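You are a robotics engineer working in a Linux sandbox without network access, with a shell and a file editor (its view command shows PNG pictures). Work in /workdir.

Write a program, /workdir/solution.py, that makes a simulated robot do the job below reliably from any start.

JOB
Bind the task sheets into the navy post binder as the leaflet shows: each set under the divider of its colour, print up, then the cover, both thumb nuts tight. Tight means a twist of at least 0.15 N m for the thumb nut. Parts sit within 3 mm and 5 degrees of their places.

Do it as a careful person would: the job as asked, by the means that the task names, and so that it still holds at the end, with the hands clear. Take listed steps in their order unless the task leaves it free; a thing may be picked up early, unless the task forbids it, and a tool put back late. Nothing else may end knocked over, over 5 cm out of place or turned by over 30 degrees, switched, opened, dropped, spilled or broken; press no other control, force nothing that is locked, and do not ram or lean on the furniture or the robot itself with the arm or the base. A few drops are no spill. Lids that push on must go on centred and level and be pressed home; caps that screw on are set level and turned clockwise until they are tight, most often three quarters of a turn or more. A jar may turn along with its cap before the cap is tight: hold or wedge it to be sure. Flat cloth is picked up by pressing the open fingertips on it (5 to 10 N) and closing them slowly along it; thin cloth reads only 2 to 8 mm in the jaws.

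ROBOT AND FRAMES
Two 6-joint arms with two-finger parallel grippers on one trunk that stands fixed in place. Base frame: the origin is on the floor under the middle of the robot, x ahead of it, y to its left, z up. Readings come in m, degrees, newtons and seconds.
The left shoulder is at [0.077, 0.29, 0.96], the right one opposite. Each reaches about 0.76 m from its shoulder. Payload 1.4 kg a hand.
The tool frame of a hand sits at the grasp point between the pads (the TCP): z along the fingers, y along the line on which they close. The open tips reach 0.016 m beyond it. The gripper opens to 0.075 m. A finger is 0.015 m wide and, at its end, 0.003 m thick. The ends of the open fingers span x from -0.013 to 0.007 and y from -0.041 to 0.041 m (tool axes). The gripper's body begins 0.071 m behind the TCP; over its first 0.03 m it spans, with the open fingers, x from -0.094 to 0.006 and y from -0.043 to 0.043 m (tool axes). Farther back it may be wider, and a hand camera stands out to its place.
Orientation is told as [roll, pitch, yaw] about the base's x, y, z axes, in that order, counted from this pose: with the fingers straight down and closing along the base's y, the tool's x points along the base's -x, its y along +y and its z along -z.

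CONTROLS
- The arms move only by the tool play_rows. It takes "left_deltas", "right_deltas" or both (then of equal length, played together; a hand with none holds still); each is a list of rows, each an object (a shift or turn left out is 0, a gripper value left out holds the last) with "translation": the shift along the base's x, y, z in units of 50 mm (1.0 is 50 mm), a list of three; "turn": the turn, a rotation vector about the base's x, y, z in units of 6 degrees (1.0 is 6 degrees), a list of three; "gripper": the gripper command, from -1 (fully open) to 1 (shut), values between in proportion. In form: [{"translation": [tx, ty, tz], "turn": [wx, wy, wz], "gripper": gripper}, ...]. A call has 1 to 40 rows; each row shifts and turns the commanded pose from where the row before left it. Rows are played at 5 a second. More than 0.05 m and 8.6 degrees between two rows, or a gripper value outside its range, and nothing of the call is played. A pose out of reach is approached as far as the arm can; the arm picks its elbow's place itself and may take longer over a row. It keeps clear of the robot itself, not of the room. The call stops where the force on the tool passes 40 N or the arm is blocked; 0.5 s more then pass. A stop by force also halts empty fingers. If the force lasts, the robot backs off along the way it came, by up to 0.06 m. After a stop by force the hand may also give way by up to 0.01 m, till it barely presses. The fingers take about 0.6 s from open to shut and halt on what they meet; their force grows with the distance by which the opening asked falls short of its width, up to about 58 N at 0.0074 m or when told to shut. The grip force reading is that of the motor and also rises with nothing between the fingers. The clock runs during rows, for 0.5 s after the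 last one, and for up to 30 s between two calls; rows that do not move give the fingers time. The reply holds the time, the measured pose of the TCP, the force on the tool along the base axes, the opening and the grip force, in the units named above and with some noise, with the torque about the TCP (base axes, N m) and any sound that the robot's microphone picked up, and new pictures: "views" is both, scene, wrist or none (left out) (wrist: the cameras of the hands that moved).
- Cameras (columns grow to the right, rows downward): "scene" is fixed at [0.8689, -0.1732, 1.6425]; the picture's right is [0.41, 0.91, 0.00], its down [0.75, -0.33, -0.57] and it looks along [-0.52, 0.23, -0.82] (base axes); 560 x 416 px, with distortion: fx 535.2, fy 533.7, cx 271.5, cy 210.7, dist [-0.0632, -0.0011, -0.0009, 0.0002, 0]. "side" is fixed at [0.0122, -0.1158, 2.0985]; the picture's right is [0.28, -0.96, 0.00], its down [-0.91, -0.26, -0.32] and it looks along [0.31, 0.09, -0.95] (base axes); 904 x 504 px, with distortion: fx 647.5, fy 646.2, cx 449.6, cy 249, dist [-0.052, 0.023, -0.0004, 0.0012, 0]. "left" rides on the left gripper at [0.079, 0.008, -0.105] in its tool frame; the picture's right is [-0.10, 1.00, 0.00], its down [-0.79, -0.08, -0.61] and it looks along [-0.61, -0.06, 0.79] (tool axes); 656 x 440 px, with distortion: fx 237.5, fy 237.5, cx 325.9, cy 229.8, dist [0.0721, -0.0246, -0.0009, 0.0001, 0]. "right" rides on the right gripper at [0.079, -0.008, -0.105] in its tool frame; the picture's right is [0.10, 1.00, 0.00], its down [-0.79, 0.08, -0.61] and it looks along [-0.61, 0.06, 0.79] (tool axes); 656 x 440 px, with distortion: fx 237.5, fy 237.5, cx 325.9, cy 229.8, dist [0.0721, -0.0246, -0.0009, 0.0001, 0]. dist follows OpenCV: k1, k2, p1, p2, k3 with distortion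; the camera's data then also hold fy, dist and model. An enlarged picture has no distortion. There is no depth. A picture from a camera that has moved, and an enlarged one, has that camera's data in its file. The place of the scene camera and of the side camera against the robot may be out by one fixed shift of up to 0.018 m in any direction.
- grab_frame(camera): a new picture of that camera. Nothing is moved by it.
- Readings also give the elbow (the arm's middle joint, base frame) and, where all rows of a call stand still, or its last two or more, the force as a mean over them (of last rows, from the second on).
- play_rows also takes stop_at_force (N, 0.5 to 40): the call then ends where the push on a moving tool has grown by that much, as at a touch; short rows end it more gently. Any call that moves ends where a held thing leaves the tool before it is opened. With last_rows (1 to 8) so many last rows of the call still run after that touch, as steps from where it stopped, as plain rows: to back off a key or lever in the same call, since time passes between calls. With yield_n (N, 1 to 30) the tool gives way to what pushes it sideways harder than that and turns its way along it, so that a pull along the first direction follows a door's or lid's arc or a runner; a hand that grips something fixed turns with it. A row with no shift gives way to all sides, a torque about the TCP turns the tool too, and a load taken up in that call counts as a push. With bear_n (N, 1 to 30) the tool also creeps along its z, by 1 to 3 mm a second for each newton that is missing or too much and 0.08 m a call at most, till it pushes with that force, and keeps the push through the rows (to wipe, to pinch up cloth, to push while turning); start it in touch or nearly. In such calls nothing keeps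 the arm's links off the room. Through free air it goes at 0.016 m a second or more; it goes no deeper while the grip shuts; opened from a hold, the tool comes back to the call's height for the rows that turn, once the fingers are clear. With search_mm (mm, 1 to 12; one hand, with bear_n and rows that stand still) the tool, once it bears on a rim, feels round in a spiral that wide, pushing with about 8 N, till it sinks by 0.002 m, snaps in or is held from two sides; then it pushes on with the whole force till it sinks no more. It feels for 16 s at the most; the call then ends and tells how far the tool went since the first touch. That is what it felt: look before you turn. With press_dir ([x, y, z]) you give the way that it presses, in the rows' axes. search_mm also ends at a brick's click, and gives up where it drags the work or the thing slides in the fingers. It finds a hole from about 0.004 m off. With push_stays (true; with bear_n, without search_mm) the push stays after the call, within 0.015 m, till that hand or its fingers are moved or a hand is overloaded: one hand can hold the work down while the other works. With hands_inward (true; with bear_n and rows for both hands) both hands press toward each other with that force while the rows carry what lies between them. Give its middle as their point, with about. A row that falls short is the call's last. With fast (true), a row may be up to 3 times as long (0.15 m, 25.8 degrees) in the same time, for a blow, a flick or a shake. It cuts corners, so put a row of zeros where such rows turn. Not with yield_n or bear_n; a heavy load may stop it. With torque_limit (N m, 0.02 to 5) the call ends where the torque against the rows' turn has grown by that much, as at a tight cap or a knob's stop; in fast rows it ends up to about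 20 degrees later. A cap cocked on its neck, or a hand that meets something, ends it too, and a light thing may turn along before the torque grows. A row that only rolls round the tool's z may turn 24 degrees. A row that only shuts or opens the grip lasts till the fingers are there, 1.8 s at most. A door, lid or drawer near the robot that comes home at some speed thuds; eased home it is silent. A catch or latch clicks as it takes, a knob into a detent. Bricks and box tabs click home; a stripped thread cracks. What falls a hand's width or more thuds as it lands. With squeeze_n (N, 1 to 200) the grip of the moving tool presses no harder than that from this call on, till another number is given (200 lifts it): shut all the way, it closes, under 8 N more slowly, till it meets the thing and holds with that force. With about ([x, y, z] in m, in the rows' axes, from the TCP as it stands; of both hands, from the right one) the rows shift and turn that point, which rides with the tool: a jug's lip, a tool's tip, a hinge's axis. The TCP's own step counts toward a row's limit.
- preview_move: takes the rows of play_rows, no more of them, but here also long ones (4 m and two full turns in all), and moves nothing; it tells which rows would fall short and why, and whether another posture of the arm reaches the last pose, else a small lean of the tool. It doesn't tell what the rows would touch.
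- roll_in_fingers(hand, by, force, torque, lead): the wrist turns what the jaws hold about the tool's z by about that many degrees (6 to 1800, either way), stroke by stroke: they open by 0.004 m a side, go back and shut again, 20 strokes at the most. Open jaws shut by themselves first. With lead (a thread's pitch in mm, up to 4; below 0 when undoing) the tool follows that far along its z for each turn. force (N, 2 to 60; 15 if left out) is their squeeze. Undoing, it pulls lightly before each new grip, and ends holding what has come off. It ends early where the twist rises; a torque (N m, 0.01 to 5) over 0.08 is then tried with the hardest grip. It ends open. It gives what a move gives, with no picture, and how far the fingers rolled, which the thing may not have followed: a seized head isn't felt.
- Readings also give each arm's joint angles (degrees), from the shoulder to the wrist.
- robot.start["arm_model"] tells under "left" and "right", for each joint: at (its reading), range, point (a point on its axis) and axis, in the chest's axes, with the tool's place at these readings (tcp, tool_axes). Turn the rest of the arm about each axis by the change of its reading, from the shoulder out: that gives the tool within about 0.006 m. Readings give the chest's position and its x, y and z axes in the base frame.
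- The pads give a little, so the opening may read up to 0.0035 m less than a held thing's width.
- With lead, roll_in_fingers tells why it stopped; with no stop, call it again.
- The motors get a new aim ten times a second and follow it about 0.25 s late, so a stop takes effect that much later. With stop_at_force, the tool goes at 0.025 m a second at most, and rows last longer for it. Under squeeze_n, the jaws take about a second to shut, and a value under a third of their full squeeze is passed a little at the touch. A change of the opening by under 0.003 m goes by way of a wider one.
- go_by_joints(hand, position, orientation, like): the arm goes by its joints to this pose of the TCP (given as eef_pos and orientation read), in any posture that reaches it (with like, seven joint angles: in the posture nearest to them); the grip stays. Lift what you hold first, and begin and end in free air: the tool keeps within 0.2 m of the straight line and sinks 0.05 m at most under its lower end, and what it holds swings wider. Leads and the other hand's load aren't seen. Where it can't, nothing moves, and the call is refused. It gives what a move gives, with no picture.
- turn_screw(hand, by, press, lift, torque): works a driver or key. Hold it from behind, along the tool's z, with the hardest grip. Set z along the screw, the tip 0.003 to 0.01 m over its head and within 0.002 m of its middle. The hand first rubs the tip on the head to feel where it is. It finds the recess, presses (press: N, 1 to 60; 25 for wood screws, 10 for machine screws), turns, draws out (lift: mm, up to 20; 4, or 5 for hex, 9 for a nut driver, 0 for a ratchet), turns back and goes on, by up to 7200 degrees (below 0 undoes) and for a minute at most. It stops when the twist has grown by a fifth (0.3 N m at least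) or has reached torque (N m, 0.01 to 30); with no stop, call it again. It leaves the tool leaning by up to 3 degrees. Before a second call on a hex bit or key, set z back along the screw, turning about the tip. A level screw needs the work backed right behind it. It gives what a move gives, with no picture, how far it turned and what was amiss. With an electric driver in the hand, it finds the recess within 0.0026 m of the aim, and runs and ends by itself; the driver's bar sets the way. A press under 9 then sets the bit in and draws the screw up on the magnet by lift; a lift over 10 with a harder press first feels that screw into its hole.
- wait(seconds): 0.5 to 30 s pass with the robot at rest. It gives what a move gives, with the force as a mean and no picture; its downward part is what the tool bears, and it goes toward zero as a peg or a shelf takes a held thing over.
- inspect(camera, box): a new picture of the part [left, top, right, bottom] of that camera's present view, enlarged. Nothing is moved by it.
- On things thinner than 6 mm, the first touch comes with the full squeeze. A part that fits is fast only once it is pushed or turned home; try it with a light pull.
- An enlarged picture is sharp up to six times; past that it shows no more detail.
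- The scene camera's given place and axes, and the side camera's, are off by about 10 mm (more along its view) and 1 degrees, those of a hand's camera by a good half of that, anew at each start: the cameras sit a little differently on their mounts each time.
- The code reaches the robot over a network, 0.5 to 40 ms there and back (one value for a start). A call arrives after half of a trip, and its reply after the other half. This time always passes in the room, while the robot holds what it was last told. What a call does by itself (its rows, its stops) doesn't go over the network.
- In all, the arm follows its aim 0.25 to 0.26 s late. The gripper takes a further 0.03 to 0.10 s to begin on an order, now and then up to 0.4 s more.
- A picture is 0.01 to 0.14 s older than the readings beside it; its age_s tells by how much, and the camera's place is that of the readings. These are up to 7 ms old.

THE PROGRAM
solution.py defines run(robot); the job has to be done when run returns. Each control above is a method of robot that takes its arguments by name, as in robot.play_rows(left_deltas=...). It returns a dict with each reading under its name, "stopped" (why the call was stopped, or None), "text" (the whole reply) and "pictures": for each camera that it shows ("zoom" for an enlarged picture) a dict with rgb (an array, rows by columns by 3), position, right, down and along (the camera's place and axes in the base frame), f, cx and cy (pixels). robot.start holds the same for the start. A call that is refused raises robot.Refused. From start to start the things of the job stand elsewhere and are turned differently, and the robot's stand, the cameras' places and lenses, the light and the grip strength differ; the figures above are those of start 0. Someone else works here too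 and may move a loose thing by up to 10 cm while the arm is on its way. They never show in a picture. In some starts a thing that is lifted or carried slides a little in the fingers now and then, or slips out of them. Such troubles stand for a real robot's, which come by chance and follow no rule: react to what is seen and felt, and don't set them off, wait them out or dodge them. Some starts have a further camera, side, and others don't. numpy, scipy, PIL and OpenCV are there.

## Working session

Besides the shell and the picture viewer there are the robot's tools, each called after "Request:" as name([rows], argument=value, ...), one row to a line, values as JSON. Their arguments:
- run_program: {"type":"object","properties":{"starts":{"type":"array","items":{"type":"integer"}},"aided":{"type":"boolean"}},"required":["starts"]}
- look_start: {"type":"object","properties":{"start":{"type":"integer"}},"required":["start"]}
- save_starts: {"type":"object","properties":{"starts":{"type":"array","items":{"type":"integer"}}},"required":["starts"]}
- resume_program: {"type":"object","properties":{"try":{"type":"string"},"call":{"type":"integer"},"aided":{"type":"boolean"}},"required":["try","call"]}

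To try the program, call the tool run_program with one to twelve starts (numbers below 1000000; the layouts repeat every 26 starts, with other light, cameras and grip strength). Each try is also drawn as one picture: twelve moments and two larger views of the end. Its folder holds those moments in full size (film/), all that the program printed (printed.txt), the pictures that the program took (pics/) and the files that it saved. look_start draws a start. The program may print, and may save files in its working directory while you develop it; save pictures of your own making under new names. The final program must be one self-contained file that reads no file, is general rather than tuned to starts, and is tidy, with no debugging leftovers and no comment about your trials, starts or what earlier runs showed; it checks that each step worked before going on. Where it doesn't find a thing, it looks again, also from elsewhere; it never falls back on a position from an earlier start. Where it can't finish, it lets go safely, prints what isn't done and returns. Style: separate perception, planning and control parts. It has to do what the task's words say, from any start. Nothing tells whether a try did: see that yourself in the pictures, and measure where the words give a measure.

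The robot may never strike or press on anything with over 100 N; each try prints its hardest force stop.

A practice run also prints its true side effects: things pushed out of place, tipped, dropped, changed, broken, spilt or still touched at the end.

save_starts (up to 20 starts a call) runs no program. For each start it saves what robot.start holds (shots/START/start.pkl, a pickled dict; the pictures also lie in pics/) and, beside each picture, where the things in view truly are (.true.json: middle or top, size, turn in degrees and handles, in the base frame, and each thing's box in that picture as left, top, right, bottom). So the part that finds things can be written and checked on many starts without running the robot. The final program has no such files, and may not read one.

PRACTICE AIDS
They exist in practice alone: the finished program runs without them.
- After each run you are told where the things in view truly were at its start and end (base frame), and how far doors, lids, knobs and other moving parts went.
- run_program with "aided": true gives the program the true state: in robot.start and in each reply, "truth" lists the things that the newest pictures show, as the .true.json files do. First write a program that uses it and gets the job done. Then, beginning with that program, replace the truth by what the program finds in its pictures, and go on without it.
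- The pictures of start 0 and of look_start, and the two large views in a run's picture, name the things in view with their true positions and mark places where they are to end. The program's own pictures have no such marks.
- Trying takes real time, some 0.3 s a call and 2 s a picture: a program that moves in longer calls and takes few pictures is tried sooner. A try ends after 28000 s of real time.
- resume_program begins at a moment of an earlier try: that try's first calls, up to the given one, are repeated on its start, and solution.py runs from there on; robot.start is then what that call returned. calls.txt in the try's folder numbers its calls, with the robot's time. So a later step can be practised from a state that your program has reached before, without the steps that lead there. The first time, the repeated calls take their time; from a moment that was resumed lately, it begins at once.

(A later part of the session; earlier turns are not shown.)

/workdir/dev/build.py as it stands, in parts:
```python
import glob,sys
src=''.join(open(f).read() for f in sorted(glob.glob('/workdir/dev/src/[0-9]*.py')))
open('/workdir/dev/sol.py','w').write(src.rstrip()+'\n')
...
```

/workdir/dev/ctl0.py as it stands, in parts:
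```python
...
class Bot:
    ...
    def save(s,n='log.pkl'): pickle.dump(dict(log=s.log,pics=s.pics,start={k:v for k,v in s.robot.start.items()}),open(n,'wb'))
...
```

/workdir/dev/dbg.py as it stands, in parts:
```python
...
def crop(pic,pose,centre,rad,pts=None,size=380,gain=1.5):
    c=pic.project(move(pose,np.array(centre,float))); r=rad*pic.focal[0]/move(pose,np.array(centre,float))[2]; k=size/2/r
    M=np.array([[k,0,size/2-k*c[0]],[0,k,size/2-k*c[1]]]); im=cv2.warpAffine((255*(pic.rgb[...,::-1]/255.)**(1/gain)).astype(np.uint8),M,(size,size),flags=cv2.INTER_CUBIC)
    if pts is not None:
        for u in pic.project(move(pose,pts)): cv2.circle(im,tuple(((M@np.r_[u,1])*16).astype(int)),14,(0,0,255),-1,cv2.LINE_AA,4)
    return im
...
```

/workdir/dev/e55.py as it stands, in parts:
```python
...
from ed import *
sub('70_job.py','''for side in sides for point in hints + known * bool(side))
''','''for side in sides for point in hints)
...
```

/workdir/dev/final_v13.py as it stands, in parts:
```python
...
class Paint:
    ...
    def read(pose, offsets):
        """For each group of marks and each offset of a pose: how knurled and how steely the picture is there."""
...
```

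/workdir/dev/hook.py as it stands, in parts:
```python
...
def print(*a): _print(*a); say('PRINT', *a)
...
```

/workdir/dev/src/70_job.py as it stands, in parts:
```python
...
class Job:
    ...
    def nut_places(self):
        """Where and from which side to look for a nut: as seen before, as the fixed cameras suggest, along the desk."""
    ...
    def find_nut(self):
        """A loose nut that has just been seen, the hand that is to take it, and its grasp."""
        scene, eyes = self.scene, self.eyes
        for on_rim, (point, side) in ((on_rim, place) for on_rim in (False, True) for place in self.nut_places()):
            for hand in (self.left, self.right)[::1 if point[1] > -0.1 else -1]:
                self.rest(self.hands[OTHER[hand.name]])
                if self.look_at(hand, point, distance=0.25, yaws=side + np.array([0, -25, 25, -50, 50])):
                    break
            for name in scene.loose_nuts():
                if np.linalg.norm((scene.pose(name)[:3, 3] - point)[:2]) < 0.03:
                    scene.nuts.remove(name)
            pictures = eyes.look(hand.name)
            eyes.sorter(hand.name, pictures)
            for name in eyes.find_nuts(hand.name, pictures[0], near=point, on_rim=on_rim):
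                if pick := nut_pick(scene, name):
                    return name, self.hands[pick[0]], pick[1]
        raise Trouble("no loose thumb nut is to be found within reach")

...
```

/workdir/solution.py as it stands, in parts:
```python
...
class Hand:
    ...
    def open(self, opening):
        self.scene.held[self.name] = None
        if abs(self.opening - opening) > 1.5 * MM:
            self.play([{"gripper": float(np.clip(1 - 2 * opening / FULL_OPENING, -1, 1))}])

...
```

```bash
cd /workdir/dev; cat > /tmp/e62.py <<'E'
def sub(f,a,b):
    p='/workdir/dev/src/'+f;s=open(p).read();assert s.count(a)==1,(f,a,s.count(a));open(p,'w').write(s.replace(a,b))
sub('70_job.py','''        for on_rim, (point, side) in ((on_rim, place) for on_rim in (False, True) for place in self.nut_places()):
''','''        rounds = zip((False, True), itertools.tee(self.nut_places()))
        for on_rim, (point, side) in ((on_rim, place) for on_rim, places in rounds for place in places):
''')
sub('70_job.py','''        """A loose nut that has just been seen, the hand that is to take it, and its grasp."""
''','''        """A loose nut that has just been seen, the hand that is to take it, and its grasp.

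        The places are gone through for a nut that lies, and then again for one that stands on its rim.
        """
''')
E
python3 /tmp/e62.py; python3 build.py final; cp ../solution.py final_v13.py; python3 exp.py "044_start203:434:
name,hand,grasp=job.find_nut(); job.pick_nut(hand,name,grasp); job.see_held_nut(hand, job.eyes.look(hand.name, job.eyes.round_nut(name)))
g=job.grip_nut
def grip(h,n,gr):
    if abs(scene.pose(n)[2,2])<0.4: raise Trouble('on rim')
    g(h,n,gr)
job.grip_nut=grip
try: job.turn_nut_over(hand)
except Trouble as t: print(t)
del job.grip_nut
hand.open(NUT_OPENING); hand.rise(0.05); job.belief.hang(name,None,spread(0.05,30*DEG))
places=job.nut_places
job.nut_places=lambda: itertools.islice(places(), 2)
print('fetched', job.fetch_nut())"; python3 -c "import ast;ast.parse(open('/workdir/solution.py').read())"
```

```text
[(717.4, '044_start203', 434)]
```

Request:
resume_program(try="044_start203", call=434, aided=true)

```text
start 203: the program ran to its end; ended at 844 s after 87 calls; force stops 0; side effects: binder nut0 is still touched; picture: runs/053_start203/film.png
truly, at the start (base frame, m): navy post binder middle [0.471, 0.121, 0.767], turned -56.0 degrees; yellow task sheet set middle [0.47, -0.223, 0.83], turned -96.0 degrees; yellow divider middle [0.47, -0.315, 0.837], turned 90.0 degrees; pink task sheet set middle [0.47, -0.285, 0.83], turned -96.0 degrees; pink divider middle [0.47, -0.129, 0.837], turned 90.0 degrees; blue task sheet set middle [0.47, -0.161, 0.83], turned -96.0 degrees; blue divider middle [0.47, -0.253, 0.837], turned 90.0 degrees; navy binder cover middle [0.47, -0.192, 0.841], turned -95.0 degrees; thumb nut middle [0.442, -0.414, 0.757], turned 56.0 degrees; thumb nut middle [0.361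, -0.056, 0.758], turned -74.0 degrees; desk sorter middle [0.47, -0.2, 0.776], turned -90.0 degrees; glue stick cap middle [0.64, -0.24, 0.831], turned -90.0 degrees; glue stick middle [0.64, -0.24, 0.793], turned -90.0 degrees; highlighter middle [0.612, -0.413, 0.759], turned 177.0 degrees; highlighter cap middle [0.609, -0.461, 0.759], turned 178.0 degrees; marker pen middle [0.652, -0.403, 0.759], turned 3.0 degrees
truly, at the end (base frame, m): navy post binder middle [0.479, 0.296, 0.767], turned -74.0 degrees; yellow divider middle [0.479, 0.294, 0.759], turned -74.0 degrees; navy binder cover middle [0.479, 0.296, 0.775], turned -74.0 degrees; thumb nut middle [0.384, -0.025, 0.795], turned 47.0 degrees; thumb nut middle [0.5, 0.372, 0.783], turned 49.0 degrees; desk sorter middle [0.47, -0.2, 0.776], turned -90.0 degrees; glue stick middle [0.64, -0.24, 0.793], turned -90.0 degrees; glue stick cap middle [0.64, -0.24, 0.831], turned -90.0 degrees; binder leaflet middle [0.73, 0.055, 0.883], turned -90.0 degrees; highlighter cap middle [0.609, -0.461, 0.759], turned 178.0 degrees; highlighter middle [0.612, -0.413, 0.759], turned 177.0 degrees; marker pen middle [0.652, -0.403, 0.759], turned 3.0 degrees; marker pen cap middle [0.654, -0.451, 0.759], turned 2.0 degrees
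truly, parts that move: stapler arm turns from 0 (shut) to 9 (open) degrees: -0 at the start, -0 to -0 on the way, -0 at the end
on rim
fetched thumb nut 2
clock 844.0
```

```bash
cd /workdir; cp dev/final_v12.py solution.py; cut -c1-220 runs/053_start203/log.txt | grep -v "spot\| sorter:\|nut_places" | tail -n +20 | head -100; cat runs/053_start203/printed.txt
```

```text
 471  772.3   ! on rim
 471  772.3  PRINT on rim
 473  774.6  > fetch_nut
 473  774.6   > let_go left
 473  774.6   > let_go right
 473  774.6   > find_nut
 473  774.6    > look_at right [0.38, -0.403, 0.762]
 474  778.1     = True 
 479  783.0    > look_at right [0.38, -0.403, 0.762]
 480  788.5     = True 
 482  788.5    > look_at right [0.38, -0.403, 0.762]
 483  793.3     = True 
 485  793.3    m162 rim 1.13 [ 381.3 -398.2  762.5] [-0. -1.  0.] true [[0.5, 0.372, 0.783], 49.0, 0]
 485  793.3    found thumb nut 2 [ 381.3 -398.2  762.5] tilt 90
 485  793.3    = ('thumb nut 2', 'right', '.') 
 485  793.3   > pick_nut right thumb nut 2 .
 488  796.2    m163 rim 1.03 [ 381.8 -399.7  762.5] [-0. -1.  0.] true [[0.5, 0.372, 0.783], 49.0, 0]
 491  798.2    m164 rim 1.00 [ 382.  -399.7  762.5] [-0. -1.  0.] true [[0.5, 0.372, 0.783], 49.0, 0]
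 492  799.8    > grip_nut right thumb nut 2 .
 492  799.8     > shut 0.019 0.026
 493  800.8      = True right 21.7 F 5
 494  802.1    = True 
 496  802.1   m165 right thumb nut 2: True 0.73 0.69 146 d [-2.9 -0.7  0.7  0.3 -1.4 -0. ]
 496  802.1   > set_down_nut right
 498  809.9    m166 right thumb nut 2: True 0.84 0.78 71 d [ 0.   1.1  0.  -0.1 -1.9  0. ]
 502  815.1   > let_go left
 502  815.1   > let_go right
 502  815.1   > find_nut
 503  820.1    > look_at left [0.394, -0.03, 0.758]
 504  825.2     = True 
 506  825.2    found thumb nut 2 [388.3 -29.5 759.1] tilt 0
 506  825.2    = ('thumb nut 2', 'left', '.') 
 506  825.2   > pick_nut left thumb nut 2 .
 510  835.9    m168 left thumb nut 2: True 0.95 0.94 196 d [-1.1 -1.7  0.3 -0.4 -0.6 -0.4]
 513  837.6    m169 left thumb nut 2: True 0.97 0.97 196 d [-1.9 -2.2 -0.4 -0.4 -0.1 -0.4]
 517  841.1    > grip_nut left thumb nut 2 .
 517  841.1     > shut 0.019 0.026
 518  842.6      = True left 23.6 F 5
 519  844.0    = True 
 521  844.0   m170 left thumb nut 2: True 0.98 0.96 126 d [-0.6 -0.1  1.9  1.1  0.9  0. ]
 521  844.0   = thumb nut 2 
 521  844.0  PRINT fetched thumb nut 2
on rim
fetched thumb nut 2
clock 844.0
```

```bash
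cd /workdir/dev; grep -n "tries=" src/70_job.py; sed -i 's/\(self.persist(self.bind_sheet, [a-z_]*, tries=\)6/\18/' src/70_job.py; python3 build.py final; cd ..; cp solution.py dev/final_v13.py; cp -r dev/src dev/src_v13; awk 'length>120' solution.py; python3 dev/unused.py; python3 -c "import solution; print(solution.run)"; diff dev/final_v12.py solution.py; md5sum solution.py
```

```text
23:            self.persist(self.bind_sheet, sheet, tries=6)
26:            self.persist(self.fasten, post, tries=6)
29:    def persist(self, step, *arguments, tries=3):
125:            list(eyes.find_nuts("left", pictures[0], tries=2))
346:            hand.settle(poses[0], within=1.5 * MM, tries=2)
426:        hand.settle(tool(0.002), move(inverse(grasp), hole), within=0.4 * MM, tries=6)
456:        hand.settle(lies @ pick.under, within=1.5 * MM, tries=2)
set()
<function run at 0x7fae900b36a0>
54a55
> WHEEL_MIDDLE = np.array([0, 0, (NUT_HEIGHT - NUT_WHEEL) / 2])
1197a1199,1247
> def rim_marks(eye):
>     """Points on the side of a nut's wheel that faces an eye, round that side, on the hub and opposite the hub."""
>     sight = unit(eye * [1, 1, 0])
>     side, levels = np.cross([0, 0, 1], sight), np.array([-0.4, 0, 0.4]) * NUT_WHEEL
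>     arc = [np.sqrt(1 - part ** 2) * sight + part * side for part in np.linspace(-0.95, 0.95, 14)]
>     wheel = [NUT_FACE * way + [0, 0, z] for way in arc for z in levels]
>     around = [NUT_FACE * way + [0, 0, z * NUT_WHEEL] for way in arc for z in (-0.68, 0.68)]
>     around += 2 * [way * (NUT_FACE + 2 * MM) + [0, 0, z] for way in (-side, side) for z in levels]
>     ends = [[NUT_HUB * way + [0, 0, end * (NUT_HEIGHT - NUT_WHEEL / 2 - MM)] for way in arc] for end in (-1, 1)]
>     return [np.array(points) + WHEEL_MIDDLE for points in (wheel, around, *ends)]
> 
> 
> def fit_nut_on_rim(picture, camera, point, floor):
>     """A score and the fit of a nut that stands on its rim near a point: its knurling shows the wheel and its axis."""
>     eye, back = camera[:3, 3], inverse(camera)
>     guess = eye + (point - eye) * (floor + NUT_RADIUS - eye[2]) / (point[2] - eye[2])
>     scale = MM * picture.focal[0] / np.linalg.norm(guess - eye)
>     down, across = np.gradient(np.log(cv2.GaussianBlur(picture.rgb.mean(2), (0, 0), 0.15 * scale) + 12) * scale)
>     slopes = np.dstack([down ** 2 - across ** 2, -2 * down * across, down ** 2 + across ** 2])
>     slopes = cv2.GaussianBlur(slopes, (0, 0), 0.9 * scale)
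>     grain, steel = (slopes[..., 0] + 1j * slopes[..., 1]) / (slopes[..., 2] + 0.02), colour_map(picture, "steel")
> 
>     def read(pose, offsets):
>         """For each group of marks and each offset of a pose: how knurled and how steely the picture is there."""
>         axis = complex(*np.diff(picture.project(move(back @ pose, np.outer([0, MM], [0, 0, 1]))), axis=0)[0])
>         for points in rim_marks(move(inverse(pose), eye)):
>             pixels = picture.project(move(back, move(pose, points) + offsets[:, None]))
>             columns, rows = np.rint(np.clip(pixels, 0, picture.size - 1)).astype(int).transpose(2, 0, 1)
>             steely = steel[rows, columns] * picture.contains(pixels, 1)
>             knurled = np.maximum(0, (grain[rows, columns] * (abs(axis) / axis) ** 2).real)
>             yield np.array([(steely * knurled).mean(1), steely.mean(1)])
> 
>     def search(middle, yaws, steps):
>         offsets, found = grid(steps, steps, [0.0]), []
>         for yaw in yaws:
>             pose = shift(*middle) @ turn(0, 0, yaw) @ turn(0, np.pi / 2, 0) @ shift(*-WHEEL_MIDDLE)
>             wheel, around, hub, opposite = read(pose, offsets)
>             scores = [1, 0.5] @ (wheel - around) + 0.15 * (hub - opposite)[1]
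>             found.append((scores.max(), yaw, shift(*offsets[scores.argmax()]) @ pose))
>         return max(found, key=lambda entry: entry[0])
> 
>     _, rough, best = search(guess, np.arange(0, 360, 12) * DEG, np.arange(-16, 17, 2) * MM)
>     score, _, best = search(move(best, WHEEL_MIDDLE), rough + grid(np.arange(-12, 13, 3), [0, 180]).sum(1) * DEG,
>                             np.arange(-2.5, 2.6, 0.5) * MM)
>     sight, information = unit(move(inverse(best), eye)), np.diag([0, 0, 0, 1, 1, 0]) / (6 * DEG) ** 2
>     information[:3, :3] = (np.eye(3) - 0.98 * np.outer(sight, sight)) / MM ** 2
>     return score, Fit(back @ best, information)
> 
> 
1354a1405,1417
>     def loose_nut(self, hand, name):
>         """Measure a nut that lies on the desk or stands there on its rim, and tell if it does so as expected."""
>         pose, camera = self.scene.pose(name), self.place_of(hand)
>         if abs(pose[2, 2]) > 0.35:
>             return self.nut(hand, name)
>         middle = move(pose, WHEEL_MIDDLE)
>         score, fit = fit_nut_on_rim(self.look(hand, self.round_nut(name))[-1], camera, middle,
>                                     self.scene.support(middle))
>         seen = score > 0.5 and (camera @ fit.pose)[:3, 2] @ pose[:3, 2] > 0.85
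>         if seen:
>             self.belief.observe(name, f"{hand} camera", fit.pose, fit.information)
>         return seen
> 
1468c1531
<     def find_nuts(self, hand, wide, tries=3, near=None):
---
>     def find_nuts(self, hand, wide, tries=3, near=None, on_rim=False):
1476,1477c1539,1542
<             share, fit = fit_loose_nut(pictures, camera, screen, point, self.scene.support(point))
<             if share > 0.7:
---
>             floor = self.scene.support(point)
>             score, fit = (fit_nut_on_rim(pictures[0], camera, point, floor) if on_rim
>                           else fit_loose_nut(pictures, camera, screen, point, floor))
>             if score > 0.7:
2010d2074
< WHEEL_MIDDLE = np.array([0, 0, (NUT_HEIGHT - NUT_WHEEL) / 2])
2320c2384
<             self.persist(self.bind_sheet, sheet, tries=6)
---
>             self.persist(self.bind_sheet, sheet, tries=8)
2801c2865,2868
<         """A loose nut that has just been seen, the hand that is to take it, and its grasp."""
---
>         """A loose nut that has just been seen, the hand that is to take it, and its grasp.
> 
>         The places are gone through for a nut that lies, and then again for one that stands on its rim.
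>         """
2803c2870,2871
<         for point, side in self.nut_places():
---
>         rounds = zip((False, True), itertools.tee(self.nut_places()))
>         for on_rim, (point, side) in ((on_rim, place) for on_rim, places in rounds for place in places):
2813c2881
<             for name in eyes.find_nuts(hand.name, pictures[0], near=point):
---
>             for name in eyes.find_nuts(hand.name, pictures[0], near=point, on_rim=on_rim):
2840c2908
<             if not eyes.nut(hand.name, name):
---
>             if not eyes.loose_nut(hand.name, name):
29413137978dd18160da1e8a109be30e  solution.py
```

Request:
run_program(starts=[220,221,222,223,224,225,226,227,228,229], aided=false)

```text
start 220: the program ran to its end; ended at 1116 s after 724 calls; force stops 0; side effects: none; picture: runs/054_start220/film.png
truly, at the start (base frame, m): navy post binder middle [0.46, 0.259, 0.767], turned -165.0 degrees; yellow task sheet set middle [0.463, -0.084, 0.83], turned -102.0 degrees; yellow divider middle [0.456, -0.175, 0.837], turned 86.0 degrees; pink task sheet set middle [0.458, -0.146, 0.83], turned -102.0 degrees; pink divider middle [0.47, 0.01, 0.837], turned 86.0 degrees; blue task sheet set middle [0.467, -0.022, 0.83], turned -102.0 degrees; blue divider middle [0.46, -0.114, 0.837], turned 86.0 degrees; navy binder cover middle [0.465, -0.053, 0.841], turned -101.0 degrees; thumb nut middle [0.392, 0.074, 0.763], turned -17.0 degrees; thumb nut middle [0.581, 0.069, 0.76], turned -114.0 degrees; desk sorter middle [0.464, -0.061, 0.776], turned -94.0 degrees; highlighter cap middle [0.61, -0.311, 0.759], turned 178.0 degrees; highlighter middle [0.612, -0.263, 0.759], turned 177.0 degrees
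truly, at the end (base frame, m): navy post binder middle [0.442, 0.365, 0.767], turned -112.0 degrees; yellow task sheet set middle [0.444, 0.37, 0.756], turned -112.0 degrees; yellow divider middle [0.44, 0.363, 0.759], turned -112.0 degrees; pink task sheet set middle [0.443, 0.37, 0.763], turned -112.0 degrees; pink divider middle [0.44, 0.363, 0.766], turned -112.0 degrees; navy binder cover middle [0.441, 0.365, 0.775], turned -112.0 degrees; thumb nut middle [0.504, 0.412, 0.783], turned 31.0 degrees; thumb nut middle [0.43, 0.442, 0.783], turned -49.0 degrees; highlighter cap middle [0.61, -0.311, 0.759], turned 178.0 degrees
truly, parts that move: stapler arm turns from 0 (shut) to 9 (open) degrees: -0 at the start, -0 to -0 on the way, -0 at the end
Trying again: the navy binder cover does not go onto the posts.
Trying again: the navy binder cover does not go onto the posts.
Trying again: the navy binder cover does not go onto the posts.
The binder is complete.

start 221: the program ran to its end; ended at 871 s after 531 calls; force stops 0; side effects: none; picture: runs/054_start221/film.png
truly, at the start (base frame, m): navy post binder middle [0.435, 0.371, 0.767], turned 163.0 degrees; yellow task sheet set middle [0.442, -0.008, 0.83], turned -93.0 degrees; yellow divider middle [0.445, -0.1, 0.837], turned 91.0 degrees; pink task sheet set middle [0.444, -0.07, 0.83], turned -93.0 degrees; pink divider middle [0.44, 0.086, 0.837], turned 91.0 degrees; blue task sheet set middle [0.441, 0.054, 0.83], turned -93.0 degrees; blue divider middle [0.443, -0.038, 0.837], turned 91.0 degrees; navy binder cover middle [0.442, 0.023, 0.841], turned -92.0 degrees; thumb nut middle [0.417, 0.145, 0.763], turned 177.0 degrees; thumb nut middle [0.347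, 0.192, 0.757], turned -15.0 degrees; desk sorter middle [0.442, 0.015, 0.776], turned -89.0 degrees; highlighter cap middle [0.56, -0.261, 0.759], turned 178.0 degrees; binder leaflet middle [0.68, 0.255, 0.883], turned -90.0 degrees; highlighter middle [0.562, -0.213, 0.759], turned 177.0 degrees; marker pen cap middle [0.604, -0.251, 0.759], turned 2.0 degrees; glue stick cap middle [0.59, -0.04, 0.831], turned -90.0 degrees
truly, at the end (base frame, m): navy post binder middle [0.417, 0.413, 0.767], turned -104.0 degrees; yellow task sheet set middle [0.418, 0.417, 0.756], turned -104.0 degrees; yellow divider middle [0.416, 0.41, 0.759], turned -104.0 degrees; pink task sheet set middle [0.417, 0.418, 0.763], turned -105.0 degrees; pink divider middle [0.416, 0.41, 0.766], turned -105.0 degrees; blue task sheet set middle [0.418, 0.418, 0.769], turned -104.0 degrees; blue divider middle [0.416, 0.41, 0.772], turned -105.0 degrees; navy binder cover middle [0.417, 0.412, 0.775], turned -105.0 degrees; thumb nut middle [0.395, 0.487, 0.783], turned -120.0 degrees; thumb nut middle [0.472, 0.468, 0.783], turned 62.0 degrees; highlighter cap middle [0.56, -0.261, 0.759], turned 178.0 degrees; highlighter middle [0.562, -0.213, 0.759], turned 177.0 degrees; marker pen cap middle [0.604, -0.251, 0.759], turned 2.0 degrees
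truly, parts that move: stapler arm turns from 0 (shut) to 9 (open) degrees: -0 at the start, -0 to -0 on the way, -0 at the end
The binder is complete.

start 222: the program ran to its end; ended at 826 s after 487 calls; force stops 0; side effects: none; picture: runs/054_start222/film.png
truly, at the start (base frame, m): navy post binder middle [0.433, 0.225, 0.767], turned -176.0 degrees; yellow task sheet set middle [0.415, -0.198, 0.83], turned -94.0 degrees; yellow divider middle [0.408, -0.289, 0.837], turned 86.0 degrees; pink task sheet set middle [0.411, -0.26, 0.83], turned -94.0 degrees; pink divider middle [0.423, -0.104, 0.837], turned 86.0 degrees; blue task sheet set middle [0.42, -0.136, 0.83], turned -94.0 degrees; blue divider middle [0.413, -0.227, 0.837], turned 86.0 degrees; navy binder cover middle [0.418, -0.167, 0.841], turned -94.0 degrees; thumb nut middle [0.366, 0.027, 0.757], turned 175.0 degrees; thumb nut middle [0.466, 0.06, 0.757], turned -177.0 degrees; highlighter cap middle [0.559, -0.411, 0.759], turned 178.0 degrees; binder leaflet middle [0.669, 0.104, 0.883], turned -89.0 degrees; desk sorter middle [0.417, -0.175, 0.776], turned -94.0 degrees; highlighter middle [0.562, -0.363, 0.759], turned 177.0 degrees; marker pen cap middle [0.604, -0.401, 0.759], turned 2.0 degrees; marker pen middle [0.602, -0.353, 0.759], turned 3.0 degrees
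truly, at the end (base frame, m): navy post binder middle [0.415, 0.39, 0.767], turned -104.0 degrees; yellow task sheet set middle [0.415, 0.394, 0.756], turned -104.0 degrees; yellow divider middle [0.414, 0.387, 0.759], turned -104.0 degrees; pink task sheet set middle [0.416, 0.395, 0.763], turned -104.0 degrees; pink divider middle [0.414, 0.388, 0.766], turned -104.0 degrees; blue task sheet set middle [0.416, 0.394, 0.769], turned -104.0 degrees; blue divider middle [0.414, 0.387, 0.772], turned -104.0 degrees; navy binder cover middle [0.414, 0.39, 0.775], turned -104.0 degrees; thumb nut middle [0.47, 0.445, 0.783], turned -130.0 degrees; thumb nut middle [0.392, 0.465, 0.783], turned -111.0 degrees; highlighter cap middle [0.559, -0.411, 0.759], turned 178.0 degrees; highlighter middle [0.562, -0.363, 0.759], turned 177.0 degrees; desk sorter middle [0.417, -0.175, 0.776], turned -94.0 degrees; marker pen cap middle [0.604, -0.401, 0.759], turned 2.0 degrees; marker pen middle [0.602, -0.353, 0.759], turned 3.0 degrees; glue stick cap middle [0.59, -0.19, 0.831], turned -90.0 degrees
truly, parts that move: stapler arm turns from 0 (shut) to 9 (open) degrees: -0 at the start, -0 to -0 on the way, -0 at the end
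The binder is complete.

start 223: the program ran to its end; ended at 878 s after 549 calls; force stops 0; side effects: none; picture: runs/054_start223/film.png
truly, at the start (base frame, m): navy post binder middle [0.47, 0.106, 0.767], turned -106.0 degrees; yellow task sheet set middle [0.47, -0.223, 0.83], turned -90.0 degrees; yellow divider middle [0.47, -0.315, 0.837], turned 90.0 degrees; pink task sheet set middle [0.47, -0.285, 0.83], turned -90.0 degrees; pink divider middle [0.47, -0.129, 0.837], turned 90.0 degrees; blue task sheet set middle [0.47, -0.161, 0.83], turned -90.0 degrees; blue divider middle [0.47, -0.253, 0.837], turned 90.0 degrees; navy binder cover middle [0.47, -0.192, 0.841], turned -90.0 degrees; thumb nut middle [0.447, -0.38, 0.757], turned -134.0 degrees; thumb nut middle [0.421, -0.044, 0.757], turned 28.0 degrees; desk sorter middle [0.47, -0.2, 0.776], turned -90.0 degrees
truly, at the end (base frame, m): navy post binder middle [0.476, 0.37, 0.767], turned -107.0 degrees; yellow task sheet set middle [0.477, 0.375, 0.756], turned -107.0 degrees; yellow divider middle [0.475, 0.368, 0.759], turned -107.0 degrees; pink task sheet set middle [0.477, 0.375, 0.763], turned -107.0 degrees; pink divider middle [0.475, 0.368, 0.766], turned -107.0 degrees; navy binder cover middle [0.476, 0.37, 0.775], turned -107.0 degrees; thumb nut middle [0.457, 0.446, 0.783], turned -85.0 degrees; thumb nut middle [0.534, 0.423, 0.783], turned 117.0 degrees; desk sorter middle [0.47, -0.2, 0.776], turned -90.0 degrees; highlighter cap middle [0.609, -0.461, 0.759], turned 178.0 degrees; highlighter middle [0.612, -0.413, 0.759], turned 177.0 degrees
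truly, parts that move: stapler arm turns from 0 (shut) to 9 (open) degrees: -0 at the start, -0 to -0 on the way, -0 at the end
Trying again: the pink task sheet set does not go onto the posts.
The binder is complete.

start 224: the program ran to its end; ended at 888 s after 568 calls; force stops 0; side effects: none; picture: runs/054_start224/film.png
truly, at the start (base frame, m): navy post binder middle [0.508, 0.15, 0.767], turned -166.0 degrees; yellow task sheet set middle [0.47, -0.223, 0.83], turned -90.0 degrees; yellow divider middle [0.47, -0.315, 0.837], turned 90.0 degrees; pink task sheet set middle [0.47, -0.285, 0.83], turned -90.0 degrees; pink divider middle [0.47, -0.129, 0.837], turned 90.0 degrees; blue task sheet set middle [0.47, -0.161, 0.83], turned -90.0 degrees; blue divider middle [0.47, -0.253, 0.837], turned 90.0 degrees; navy binder cover middle [0.47, -0.192, 0.841], turned -90.0 degrees; thumb nut middle [0.498, -0.027, 0.757], turned -5.0 degrees; thumb nut middle [0.354, 0.028, 0.757], turned -162.0 degrees; desk sorter middle [0.47, -0.2, 0.776], turned -90.0 degrees; highlighter cap middle [0.609, -0.461, 0.759], turned 178.0 degrees; highlighter middle [0.612, -0.413, 0.759], turned 177.0 degrees
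truly, at the end (base frame, m): navy post binder middle [0.462, 0.385, 0.767], turned -118.0 degrees; yellow task sheet set middle [0.464, 0.39, 0.756], turned -118.0 degrees; yellow divider middle [0.46, 0.383, 0.759], turned -118.0 degrees; pink task sheet set middle [0.464, 0.39, 0.763], turned -118.0 degrees; pink divider middle [0.461, 0.384, 0.766], turned -118.0 degrees; navy binder cover middle [0.462, 0.385, 0.775], turned -118.0 degrees; thumb nut middle [0.529, 0.426, 0.783], turned 65.0 degrees; thumb nut middle [0.458, 0.463, 0.783], turned -120.0 degrees; desk sorter middle [0.47, -0.2, 0.776], turned -90.0 degrees; highlighter cap middle [0.609, -0.461, 0.759], turned 178.0 degrees; highlighter middle [0.612, -0.413, 0.759], turned 177.0 degrees; glue stick cap middle [0.64, -0.24, 0.831], turned -90.0 degrees
truly, parts that move: stapler arm turns from 0 (shut) to 9 (open) degrees: -0 at the start, -0 to -0 on the way, -0 at the end
Trying again: the sorter is not to be found.
Trying again: the sorter is not to be found.
The binder is complete.

start 225: the program ran to its end; ended at 855 s after 508 calls; force stops 0; side effects: none; picture: runs/054_start225/film.png
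truly, at the start (base frame, m): navy post binder middle [0.455, 0.327, 0.767], turned 163.0 degrees; yellow task sheet set middle [0.47, -0.073, 0.83], turned -90.0 degrees; yellow divider middle [0.47, -0.165, 0.837], turned 90.0 degrees; pink task sheet set middle [0.47, -0.135, 0.83], turned -90.0 degrees; pink divider middle [0.47, 0.021, 0.837], turned 90.0 degrees; blue task sheet set middle [0.47, -0.011, 0.83], turned -90.0 degrees; blue divider middle [0.47, -0.103, 0.837], turned 90.0 degrees; navy binder cover middle [0.47, -0.042, 0.841], turned -90.0 degrees; thumb nut middle [0.515, 0.128, 0.757], turned -142.0 degrees; thumb nut middle [0.371, 0.123, 0.757], turned 133.0 degrees; desk sorter middle [0.47, -0.05, 0.776], turned -90.0 degrees; highlighter cap middle [0.609, -0.311, 0.759], turned 178.0 degrees; binder leaflet middle [0.715, 0.207, 0.883], turned -90.0 degrees; highlighter middle [0.612, -0.263, 0.759], turned 177.0 degrees; marker pen cap middle [0.654, -0.301, 0.759], turned 2.0 degrees
truly, at the end (base frame, m): navy post binder middle [0.429, 0.406, 0.767], turned -99.0 degrees; yellow task sheet set middle [0.429, 0.411, 0.756], turned -99.0 degrees; yellow divider middle [0.428, 0.404, 0.759], turned -99.0 degrees; pink task sheet set middle [0.428, 0.411, 0.763], turned -99.0 degrees; pink divider middle [0.428, 0.404, 0.766], turned -99.0 degrees; blue task sheet set middle [0.429, 0.411, 0.769], turned -99.0 degrees; blue divider middle [0.428, 0.404, 0.772], turned -99.0 degrees; navy binder cover middle [0.428, 0.406, 0.775], turned -99.0 degrees; thumb nut middle [0.399, 0.478, 0.783], turned -77.0 degrees; thumb nut middle [0.478, 0.466, 0.783], turned -160.0 degrees; highlighter cap middle [0.609, -0.311, 0.759], turned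 178.0 degrees
truly, parts that move: stapler arm turns from 0 (shut) to 9 (open) degrees: -0 at the start, -0 to -0 on the way, -0 at the end
The binder is complete.

start 226: the program ran to its end; ended at 858 s after 519 calls; force stops 0; side effects: none; picture: runs/054_start226/film.png
truly, at the start (base frame, m): navy post binder middle [0.489, 0.169, 0.767], turned 13.0 degrees; yellow task sheet set middle [0.47, -0.173, 0.83], turned -88.0 degrees; yellow divider middle [0.47, -0.265, 0.837], turned 90.0 degrees; pink task sheet set middle [0.47, -0.235, 0.83], turned -88.0 degrees; pink divider middle [0.47, -0.079, 0.837], turned 90.0 degrees; blue task sheet set middle [0.47, -0.111, 0.83], turned -88.0 degrees; blue divider middle [0.47, -0.203, 0.837], turned 90.0 degrees; navy binder cover middle [0.47, -0.142, 0.841], turned -88.0 degrees; thumb nut middle [0.564, -0.006, 0.759], turned -31.0 degrees; thumb nut middle [0.418, -0.322, 0.757], turned -140.0 degrees; desk sorter middle [0.47, -0.15, 0.776], turned -90.0 degrees; binder leaflet middle [0.721, 0.11, 0.883], turned -91.0 degrees; highlighter cap middle [0.609, -0.411, 0.759], turned 178.0 degrees; highlighter middle [0.612, -0.363, 0.759], turned 177.0 degrees
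truly, at the end (base frame, m): navy post binder middle [0.471, 0.377, 0.767], turned -87.0 degrees; yellow task sheet set middle [0.47, 0.382, 0.756], turned -87.0 degrees; yellow divider middle [0.47, 0.375, 0.759], turned -87.0 degrees; pink task sheet set middle [0.47, 0.382, 0.763], turned -87.0 degrees; pink divider middle [0.47, 0.375, 0.766], turned -87.0 degrees; blue task sheet set middle [0.47, 0.382, 0.769], turned -87.0 degrees; blue divider middle [0.47, 0.375, 0.772], turned -87.0 degrees; navy binder cover middle [0.47, 0.377, 0.775], turned -87.0 degrees; thumb nut middle [0.427, 0.442, 0.783], turned -27.0 degrees; thumb nut middle [0.507, 0.446, 0.783], turned -119.0 degrees; highlighter cap middle [0.609, -0.411, 0.759], turned 178.0 degrees; desk sorter middle [0.47, -0.15, 0.776], turned -90.0 degrees; highlighter middle [0.612, -0.363, 0.759], turned 177.0 degrees; marker pen cap middle [0.654, -0.401, 0.759], turned 2.0 degrees; marker pen middle [0.652, -0.353, 0.759], turned 3.0 degrees; glue stick cap middle [0.64, -0.19, 0.831], turned -90.0 degrees
truly, parts that move: stapler arm turns from 0 (shut) to 9 (open) degrees: -0 at the start, -0 to -0 on the way, -0 at the end
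The binder is complete.

start 227: the program ran to its end; ended at 917 s after 541 calls; force stops 0; side effects: none; picture: runs/054_start227/film.png
truly, at the start (base frame, m): navy post binder middle [0.446, 0.17, 0.767], turned 175.0 degrees; yellow task sheet set middle [0.47, -0.173, 0.83], turned -84.0 degrees; yellow divider middle [0.47, -0.265, 0.837], turned 90.0 degrees; pink task sheet set middle [0.47, -0.235, 0.83], turned -84.0 degrees; pink divider middle [0.47, -0.079, 0.837], turned 90.0 degrees; blue task sheet set middle [0.47, -0.111, 0.83], turned -84.0 degrees; blue divider middle [0.47, -0.203, 0.837], turned 90.0 degrees; navy binder cover middle [0.47, -0.142, 0.841], turned -85.0 degrees; thumb nut middle [0.565, -0.005, 0.758], turned -140.0 degrees; thumb nut middle [0.395, -0.331, 0.757], turned 23.0 degrees; desk sorter middle [0.47, -0.15, 0.776], turned -90.0 degrees; binder leaflet middle [0.714, 0.111, 0.883], turned -91.0 degrees; highlighter cap middle [0.609, -0.411, 0.759], turned 178.0 degrees; highlighter middle [0.612, -0.363, 0.759], turned 177.0 degrees
truly, at the end (base frame, m): navy post binder middle [0.457, 0.356, 0.767], turned -118.0 degrees; yellow task sheet set middle [0.459, 0.36, 0.756], turned -118.0 degrees; yellow divider middle [0.456, 0.354, 0.759], turned -118.0 degrees; pink task sheet set middle [0.459, 0.361, 0.763], turned -118.0 degrees; pink divider middle [0.456, 0.354, 0.766], turned -118.0 degrees; blue task sheet set middle [0.459, 0.361, 0.769], turned -118.0 degrees; navy binder cover middle [0.457, 0.356, 0.775], turned -118.0 degrees; thumb nut middle [0.524, 0.396, 0.783], turned 8.0 degrees; thumb nut middle [0.454, 0.434, 0.783], turned 65.0 degrees; highlighter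 cap middle [0.609, -0.411, 0.759], turned 178.0 degrees; desk sorter middle [0.47, -0.15, 0.776], turned -90.0 degrees; highlighter middle [0.612, -0.363, 0.759], turned 177.0 degrees
truly, parts that move: stapler arm turns from 0 (shut) to 9 (open) degrees: -0 at the start, -0 to -0 on the way, -0 at the end
The binder is complete.

start 228: the program ran to its end; ended at 842 s after 493 calls; force stops 0; side effects: none; picture: runs/054_start228/film.png
truly, at the start (base frame, m): navy post binder middle [0.477, 0.313, 0.767], turned -85.0 degrees; yellow task sheet set middle [0.454, -0.04, 0.83], turned -75.0 degrees; yellow divider middle [0.45, -0.131, 0.837], turned 87.0 degrees; pink task sheet set middle [0.451, -0.101, 0.83], turned -75.0 degrees; pink divider middle [0.458, 0.055, 0.837], turned 87.0 degrees; blue task sheet set middle [0.457, 0.022, 0.83], turned -75.0 degrees; blue divider middle [0.452, -0.069, 0.837], turned 87.0 degrees; navy binder cover middle [0.455, -0.009, 0.841], turned -76.0 degrees; thumb nut middle [0.563, 0.091, 0.763], turned 106.0 degrees; thumb nut middle [0.453, 0.177, 0.757], turned 116.0 degrees; desk sorter middle [0.455, -0.017, 0.776], turned -93.0 degrees; highlighter cap middle [0.609, -0.261, 0.759], turned 178.0 degrees; binder leaflet middle [0.713, 0.262, 0.883], turned -91.0 degrees; highlighter middle [0.612, -0.213, 0.759], turned 177.0 degrees
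truly, at the end (base frame, m): navy post binder middle [0.444, 0.386, 0.767], turned -112.0 degrees; yellow task sheet set middle [0.445, 0.391, 0.756], turned -112.0 degrees; yellow divider middle [0.442, 0.384, 0.759], turned -112.0 degrees; pink task sheet set middle [0.445, 0.391, 0.763], turned -112.0 degrees; pink divider middle [0.442, 0.384, 0.766], turned -112.0 degrees; blue task sheet set middle [0.445, 0.391, 0.769], turned -112.0 degrees; blue divider middle [0.443, 0.384, 0.772], turned -111.0 degrees; navy binder cover middle [0.443, 0.386, 0.775], turned -112.0 degrees; thumb nut middle [0.432, 0.463, 0.783], turned 168.0 degrees; thumb nut middle [0.506, 0.434, 0.783], turned 169.0 degrees
truly, parts that move: stapler arm turns from 0 (shut) to 9 (open) degrees: -0 at the start, -0 to -0 on the way, -0 at the end
The binder is complete.

start 229: the program ran to its end; ended at 96 s after 64 calls; force stops 0; side effects: none; picture: runs/054_start229/film.png
truly, at the start (base frame, m): navy post binder middle [0.471, 0.121, 0.767], turned -56.0 degrees; yellow task sheet set middle [0.47, -0.223, 0.83], turned -96.0 degrees; yellow divider middle [0.47, -0.315, 0.837], turned 90.0 degrees; pink task sheet set middle [0.47, -0.285, 0.83], turned -96.0 degrees; pink divider middle [0.47, -0.129, 0.837], turned 90.0 degrees; blue task sheet set middle [0.47, -0.161, 0.83], turned -96.0 degrees; blue divider middle [0.47, -0.253, 0.837], turned 90.0 degrees; navy binder cover middle [0.47, -0.192, 0.841], turned -95.0 degrees; thumb nut middle [0.442, -0.414, 0.757], turned 56.0 degrees; thumb nut middle [0.361, -0.056, 0.758], turned -74.0 degrees; desk sorter middle [0.47, -0.2, 0.776], turned -90.0 degrees
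truly, at the end (base frame, m): navy post binder middle [0.471, 0.121, 0.767], turned -56.0 degrees; yellow task sheet set middle [0.47, -0.223, 0.83], turned -96.0 degrees; yellow divider middle [0.47, -0.315, 0.837], turned 90.0 degrees; pink task sheet set middle [0.47, -0.285, 0.83], turned -96.0 degrees; pink divider middle [0.47, -0.129, 0.837], turned 90.0 degrees; blue task sheet set middle [0.47, -0.161, 0.83], turned -96.0 degrees; blue divider middle [0.47, -0.253, 0.837], turned 90.0 degrees; navy binder cover middle [0.47, -0.192, 0.841], turned -95.0 degrees; thumb nut middle [0.442, -0.414, 0.757], turned 56.0 degrees; thumb nut middle [0.361, -0.056, 0.758], turned -74.0 degrees; desk sorter middle [0.47, -0.2, 0.776], turned -90.0 degrees; highlighter cap middle [0.609, -0.461, 0.759], turned 178.0 degrees; highlighter middle [0.612, -0.413, 0.759], turned 177.0 degrees; glue stick cap middle [0.64, -0.24, 0.831], turned -90.0 degrees; marker pen cap middle [0.654, -0.451, 0.759], turned 2.0 degrees; marker pen middle [0.652, -0.403, 0.759], turned 3.0 degrees
Trying again: the sorter is not to be found.
Trying again: the sorter is not to be found.
Stopped: the sorter is not to be found.
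Not done: the yellow task sheet set is not bound; the yellow divider is not bound; the pink task sheet set is not bound; the pink divider is not bound; the blue task sheet set is not bound; the blue divider is not bound; the navy binder cover is not bound; the nut of post 1 is not tight; the nut of post 2 is not tight.
```

```bash
cd /workdir; grep -n "def find_sorter" -A24 solution.py; grep -n "sorter is not to be found" -B32 -A6 solution.py; sed -n '2376,2410p' solution.py; ls runs/054_start229/pics/*.png | xargs -n1 basename | tr '\n' ' '; python3 - <<'E'
import glob
from PIL import Image,ImageDraw
fs=[f for f in sorted(glob.glob('runs/054_start229/pics/*.png')) if 'zoom' not in f][:20]
W=Image.new('RGB',(1640,880))
for i,f in enumerate(fs):
    im=Image.open(f).convert('RGB').resize((328,220));ImageDraw.Draw(im).text((3,3),f.split('/')[-1],fill='yellow');W.paste(im,((i%5)*328,(i//5)*220))
W.save('/tmp/s229.png')
fs=[f'runs/054_start{n}/film.png' for n in range(220,229)]
W=Image.new('RGB',(1620,1200))
for i,f in enumerate(fs): W.paste(Image.open(f).convert('RGB').crop((50,600,590,1000)),((i%3)*540,(i//3)*400))
W.save('/tmp/ends.png')
E
```

```text
1455:    def find_sorter(self, hand):
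1456-        """Find the sorter and, unless that is known, which sheet is in which of its slots."""
1457-        pictures, scene, known = self.look(hand), self.scene, self.scene.slots
1458-        score, pose = self.spot(hand, "sorter", pictures[0])[0]
1459-        if not known:
1460-            scene.slots = self.slots(hand, pictures[0], pose)
1461-            score, pose = self.spot(hand, "sorter", pictures[0])[0]
1462-        if scene.slots and score > 0.3:
1463-            self.settle_on(hand, "sorter", pose)
1464-            if not known:
1465-                for sheet, in_sorter in scene.filing():
1466-                    self.belief.place(sheet.name, in_sorter, IN_SLOT, "sorter")
1467-            if self.sorter(hand, pictures):
1468-                return True
1469-        scene.slots = known
1470-        return False
1471-
1472-    def find_binder(self, hand):
1473-        """Find the plate, then see at which of its two long edges the posts stand."""
1474-        pictures, scene = self.look(hand), self.scene
1475-        score, pose = self.spot(hand, "binder", pictures[0])[0]
1476-        if score < 0.3:
1477-            return False
1478-        ways = []
1479-        for side in (0, np.pi):
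        self.left, self.right = self.hands["left"], self.hands["right"]
        self.misses = 0       # how often in a row a sheet has missed the posts
        self.tight = set()    # posts whose nut is tight

    def do(self):
        self.persist(self.survey)
        self.persist(self.clear_way)
        for sheet in SHEETS:
            self.persist(self.bind_sheet, sheet, tries=8)
        self.persist(self.rest, self.right)
        for post in (1, 0):
            self.persist(self.fasten, post, tries=6)
        self.persist(self.fasten, 1)

    def persist(self, step, *arguments, tries=3):
        for self.scene.setbacks in range(tries):
            try:
                return step(*arguments)
            except Trouble as trouble:
                if self.scene.setbacks == tries - 1:
                    raise
                print(f"Trying again: {trouble}.")
                self.back_off()

    def back_off(self):
        for hand in self.hands.values():
            if hand.room().clearance(hand.room().here) < TRANSIT_CLEARANCE:
                if not self.scene.held[hand.name]:
                    hand.open(hand.opening + 0.012)
                with suppress(Trouble):
                    hand.rise(0.04)

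    def undone(self):
        return ([f"the {sheet.name} is not bound" for sheet in SHEETS[self.scene.bound:]]
                + [f"the nut of post {post + 1} is not tight" for post in (0, 1) if post not in self.tight])
000_left.png 000_right.png 000_scene.png 000_side.png 001_left.png 002_zoom.png 003_right.png 004_zoom.png 005_left.png 006_left.png 007_zoom.png 009_zoom.png 011_left.png 012_zoom.png 013_zoom.png 017_left.png 018_zoom.png 019_left.png 020_zoom.png 022_right.png 023_right.png 024_scene.png 025_side.png 026_scene.png 027_side.png 029_right.png 030_scene.png 031_side.png 034_right.png 035_scene.png 036_side.png 038_right.png 039_left.png 041_zoom.png 042_right.png 043_zoom.png 044_left.png 045_scene.png 046_side.png 047_scene.png 048_side.png 049_scene.png 050_side.png 051_scene.png 052_side.png 053_left.png 054_zoom.png 055_right.png 056_zoom.png 057_left.png 058_scene.png 059_side.png 060_scene.png 061_side.png 062_scene.png 063_side.png 064_scene.png 065_side.png 
```

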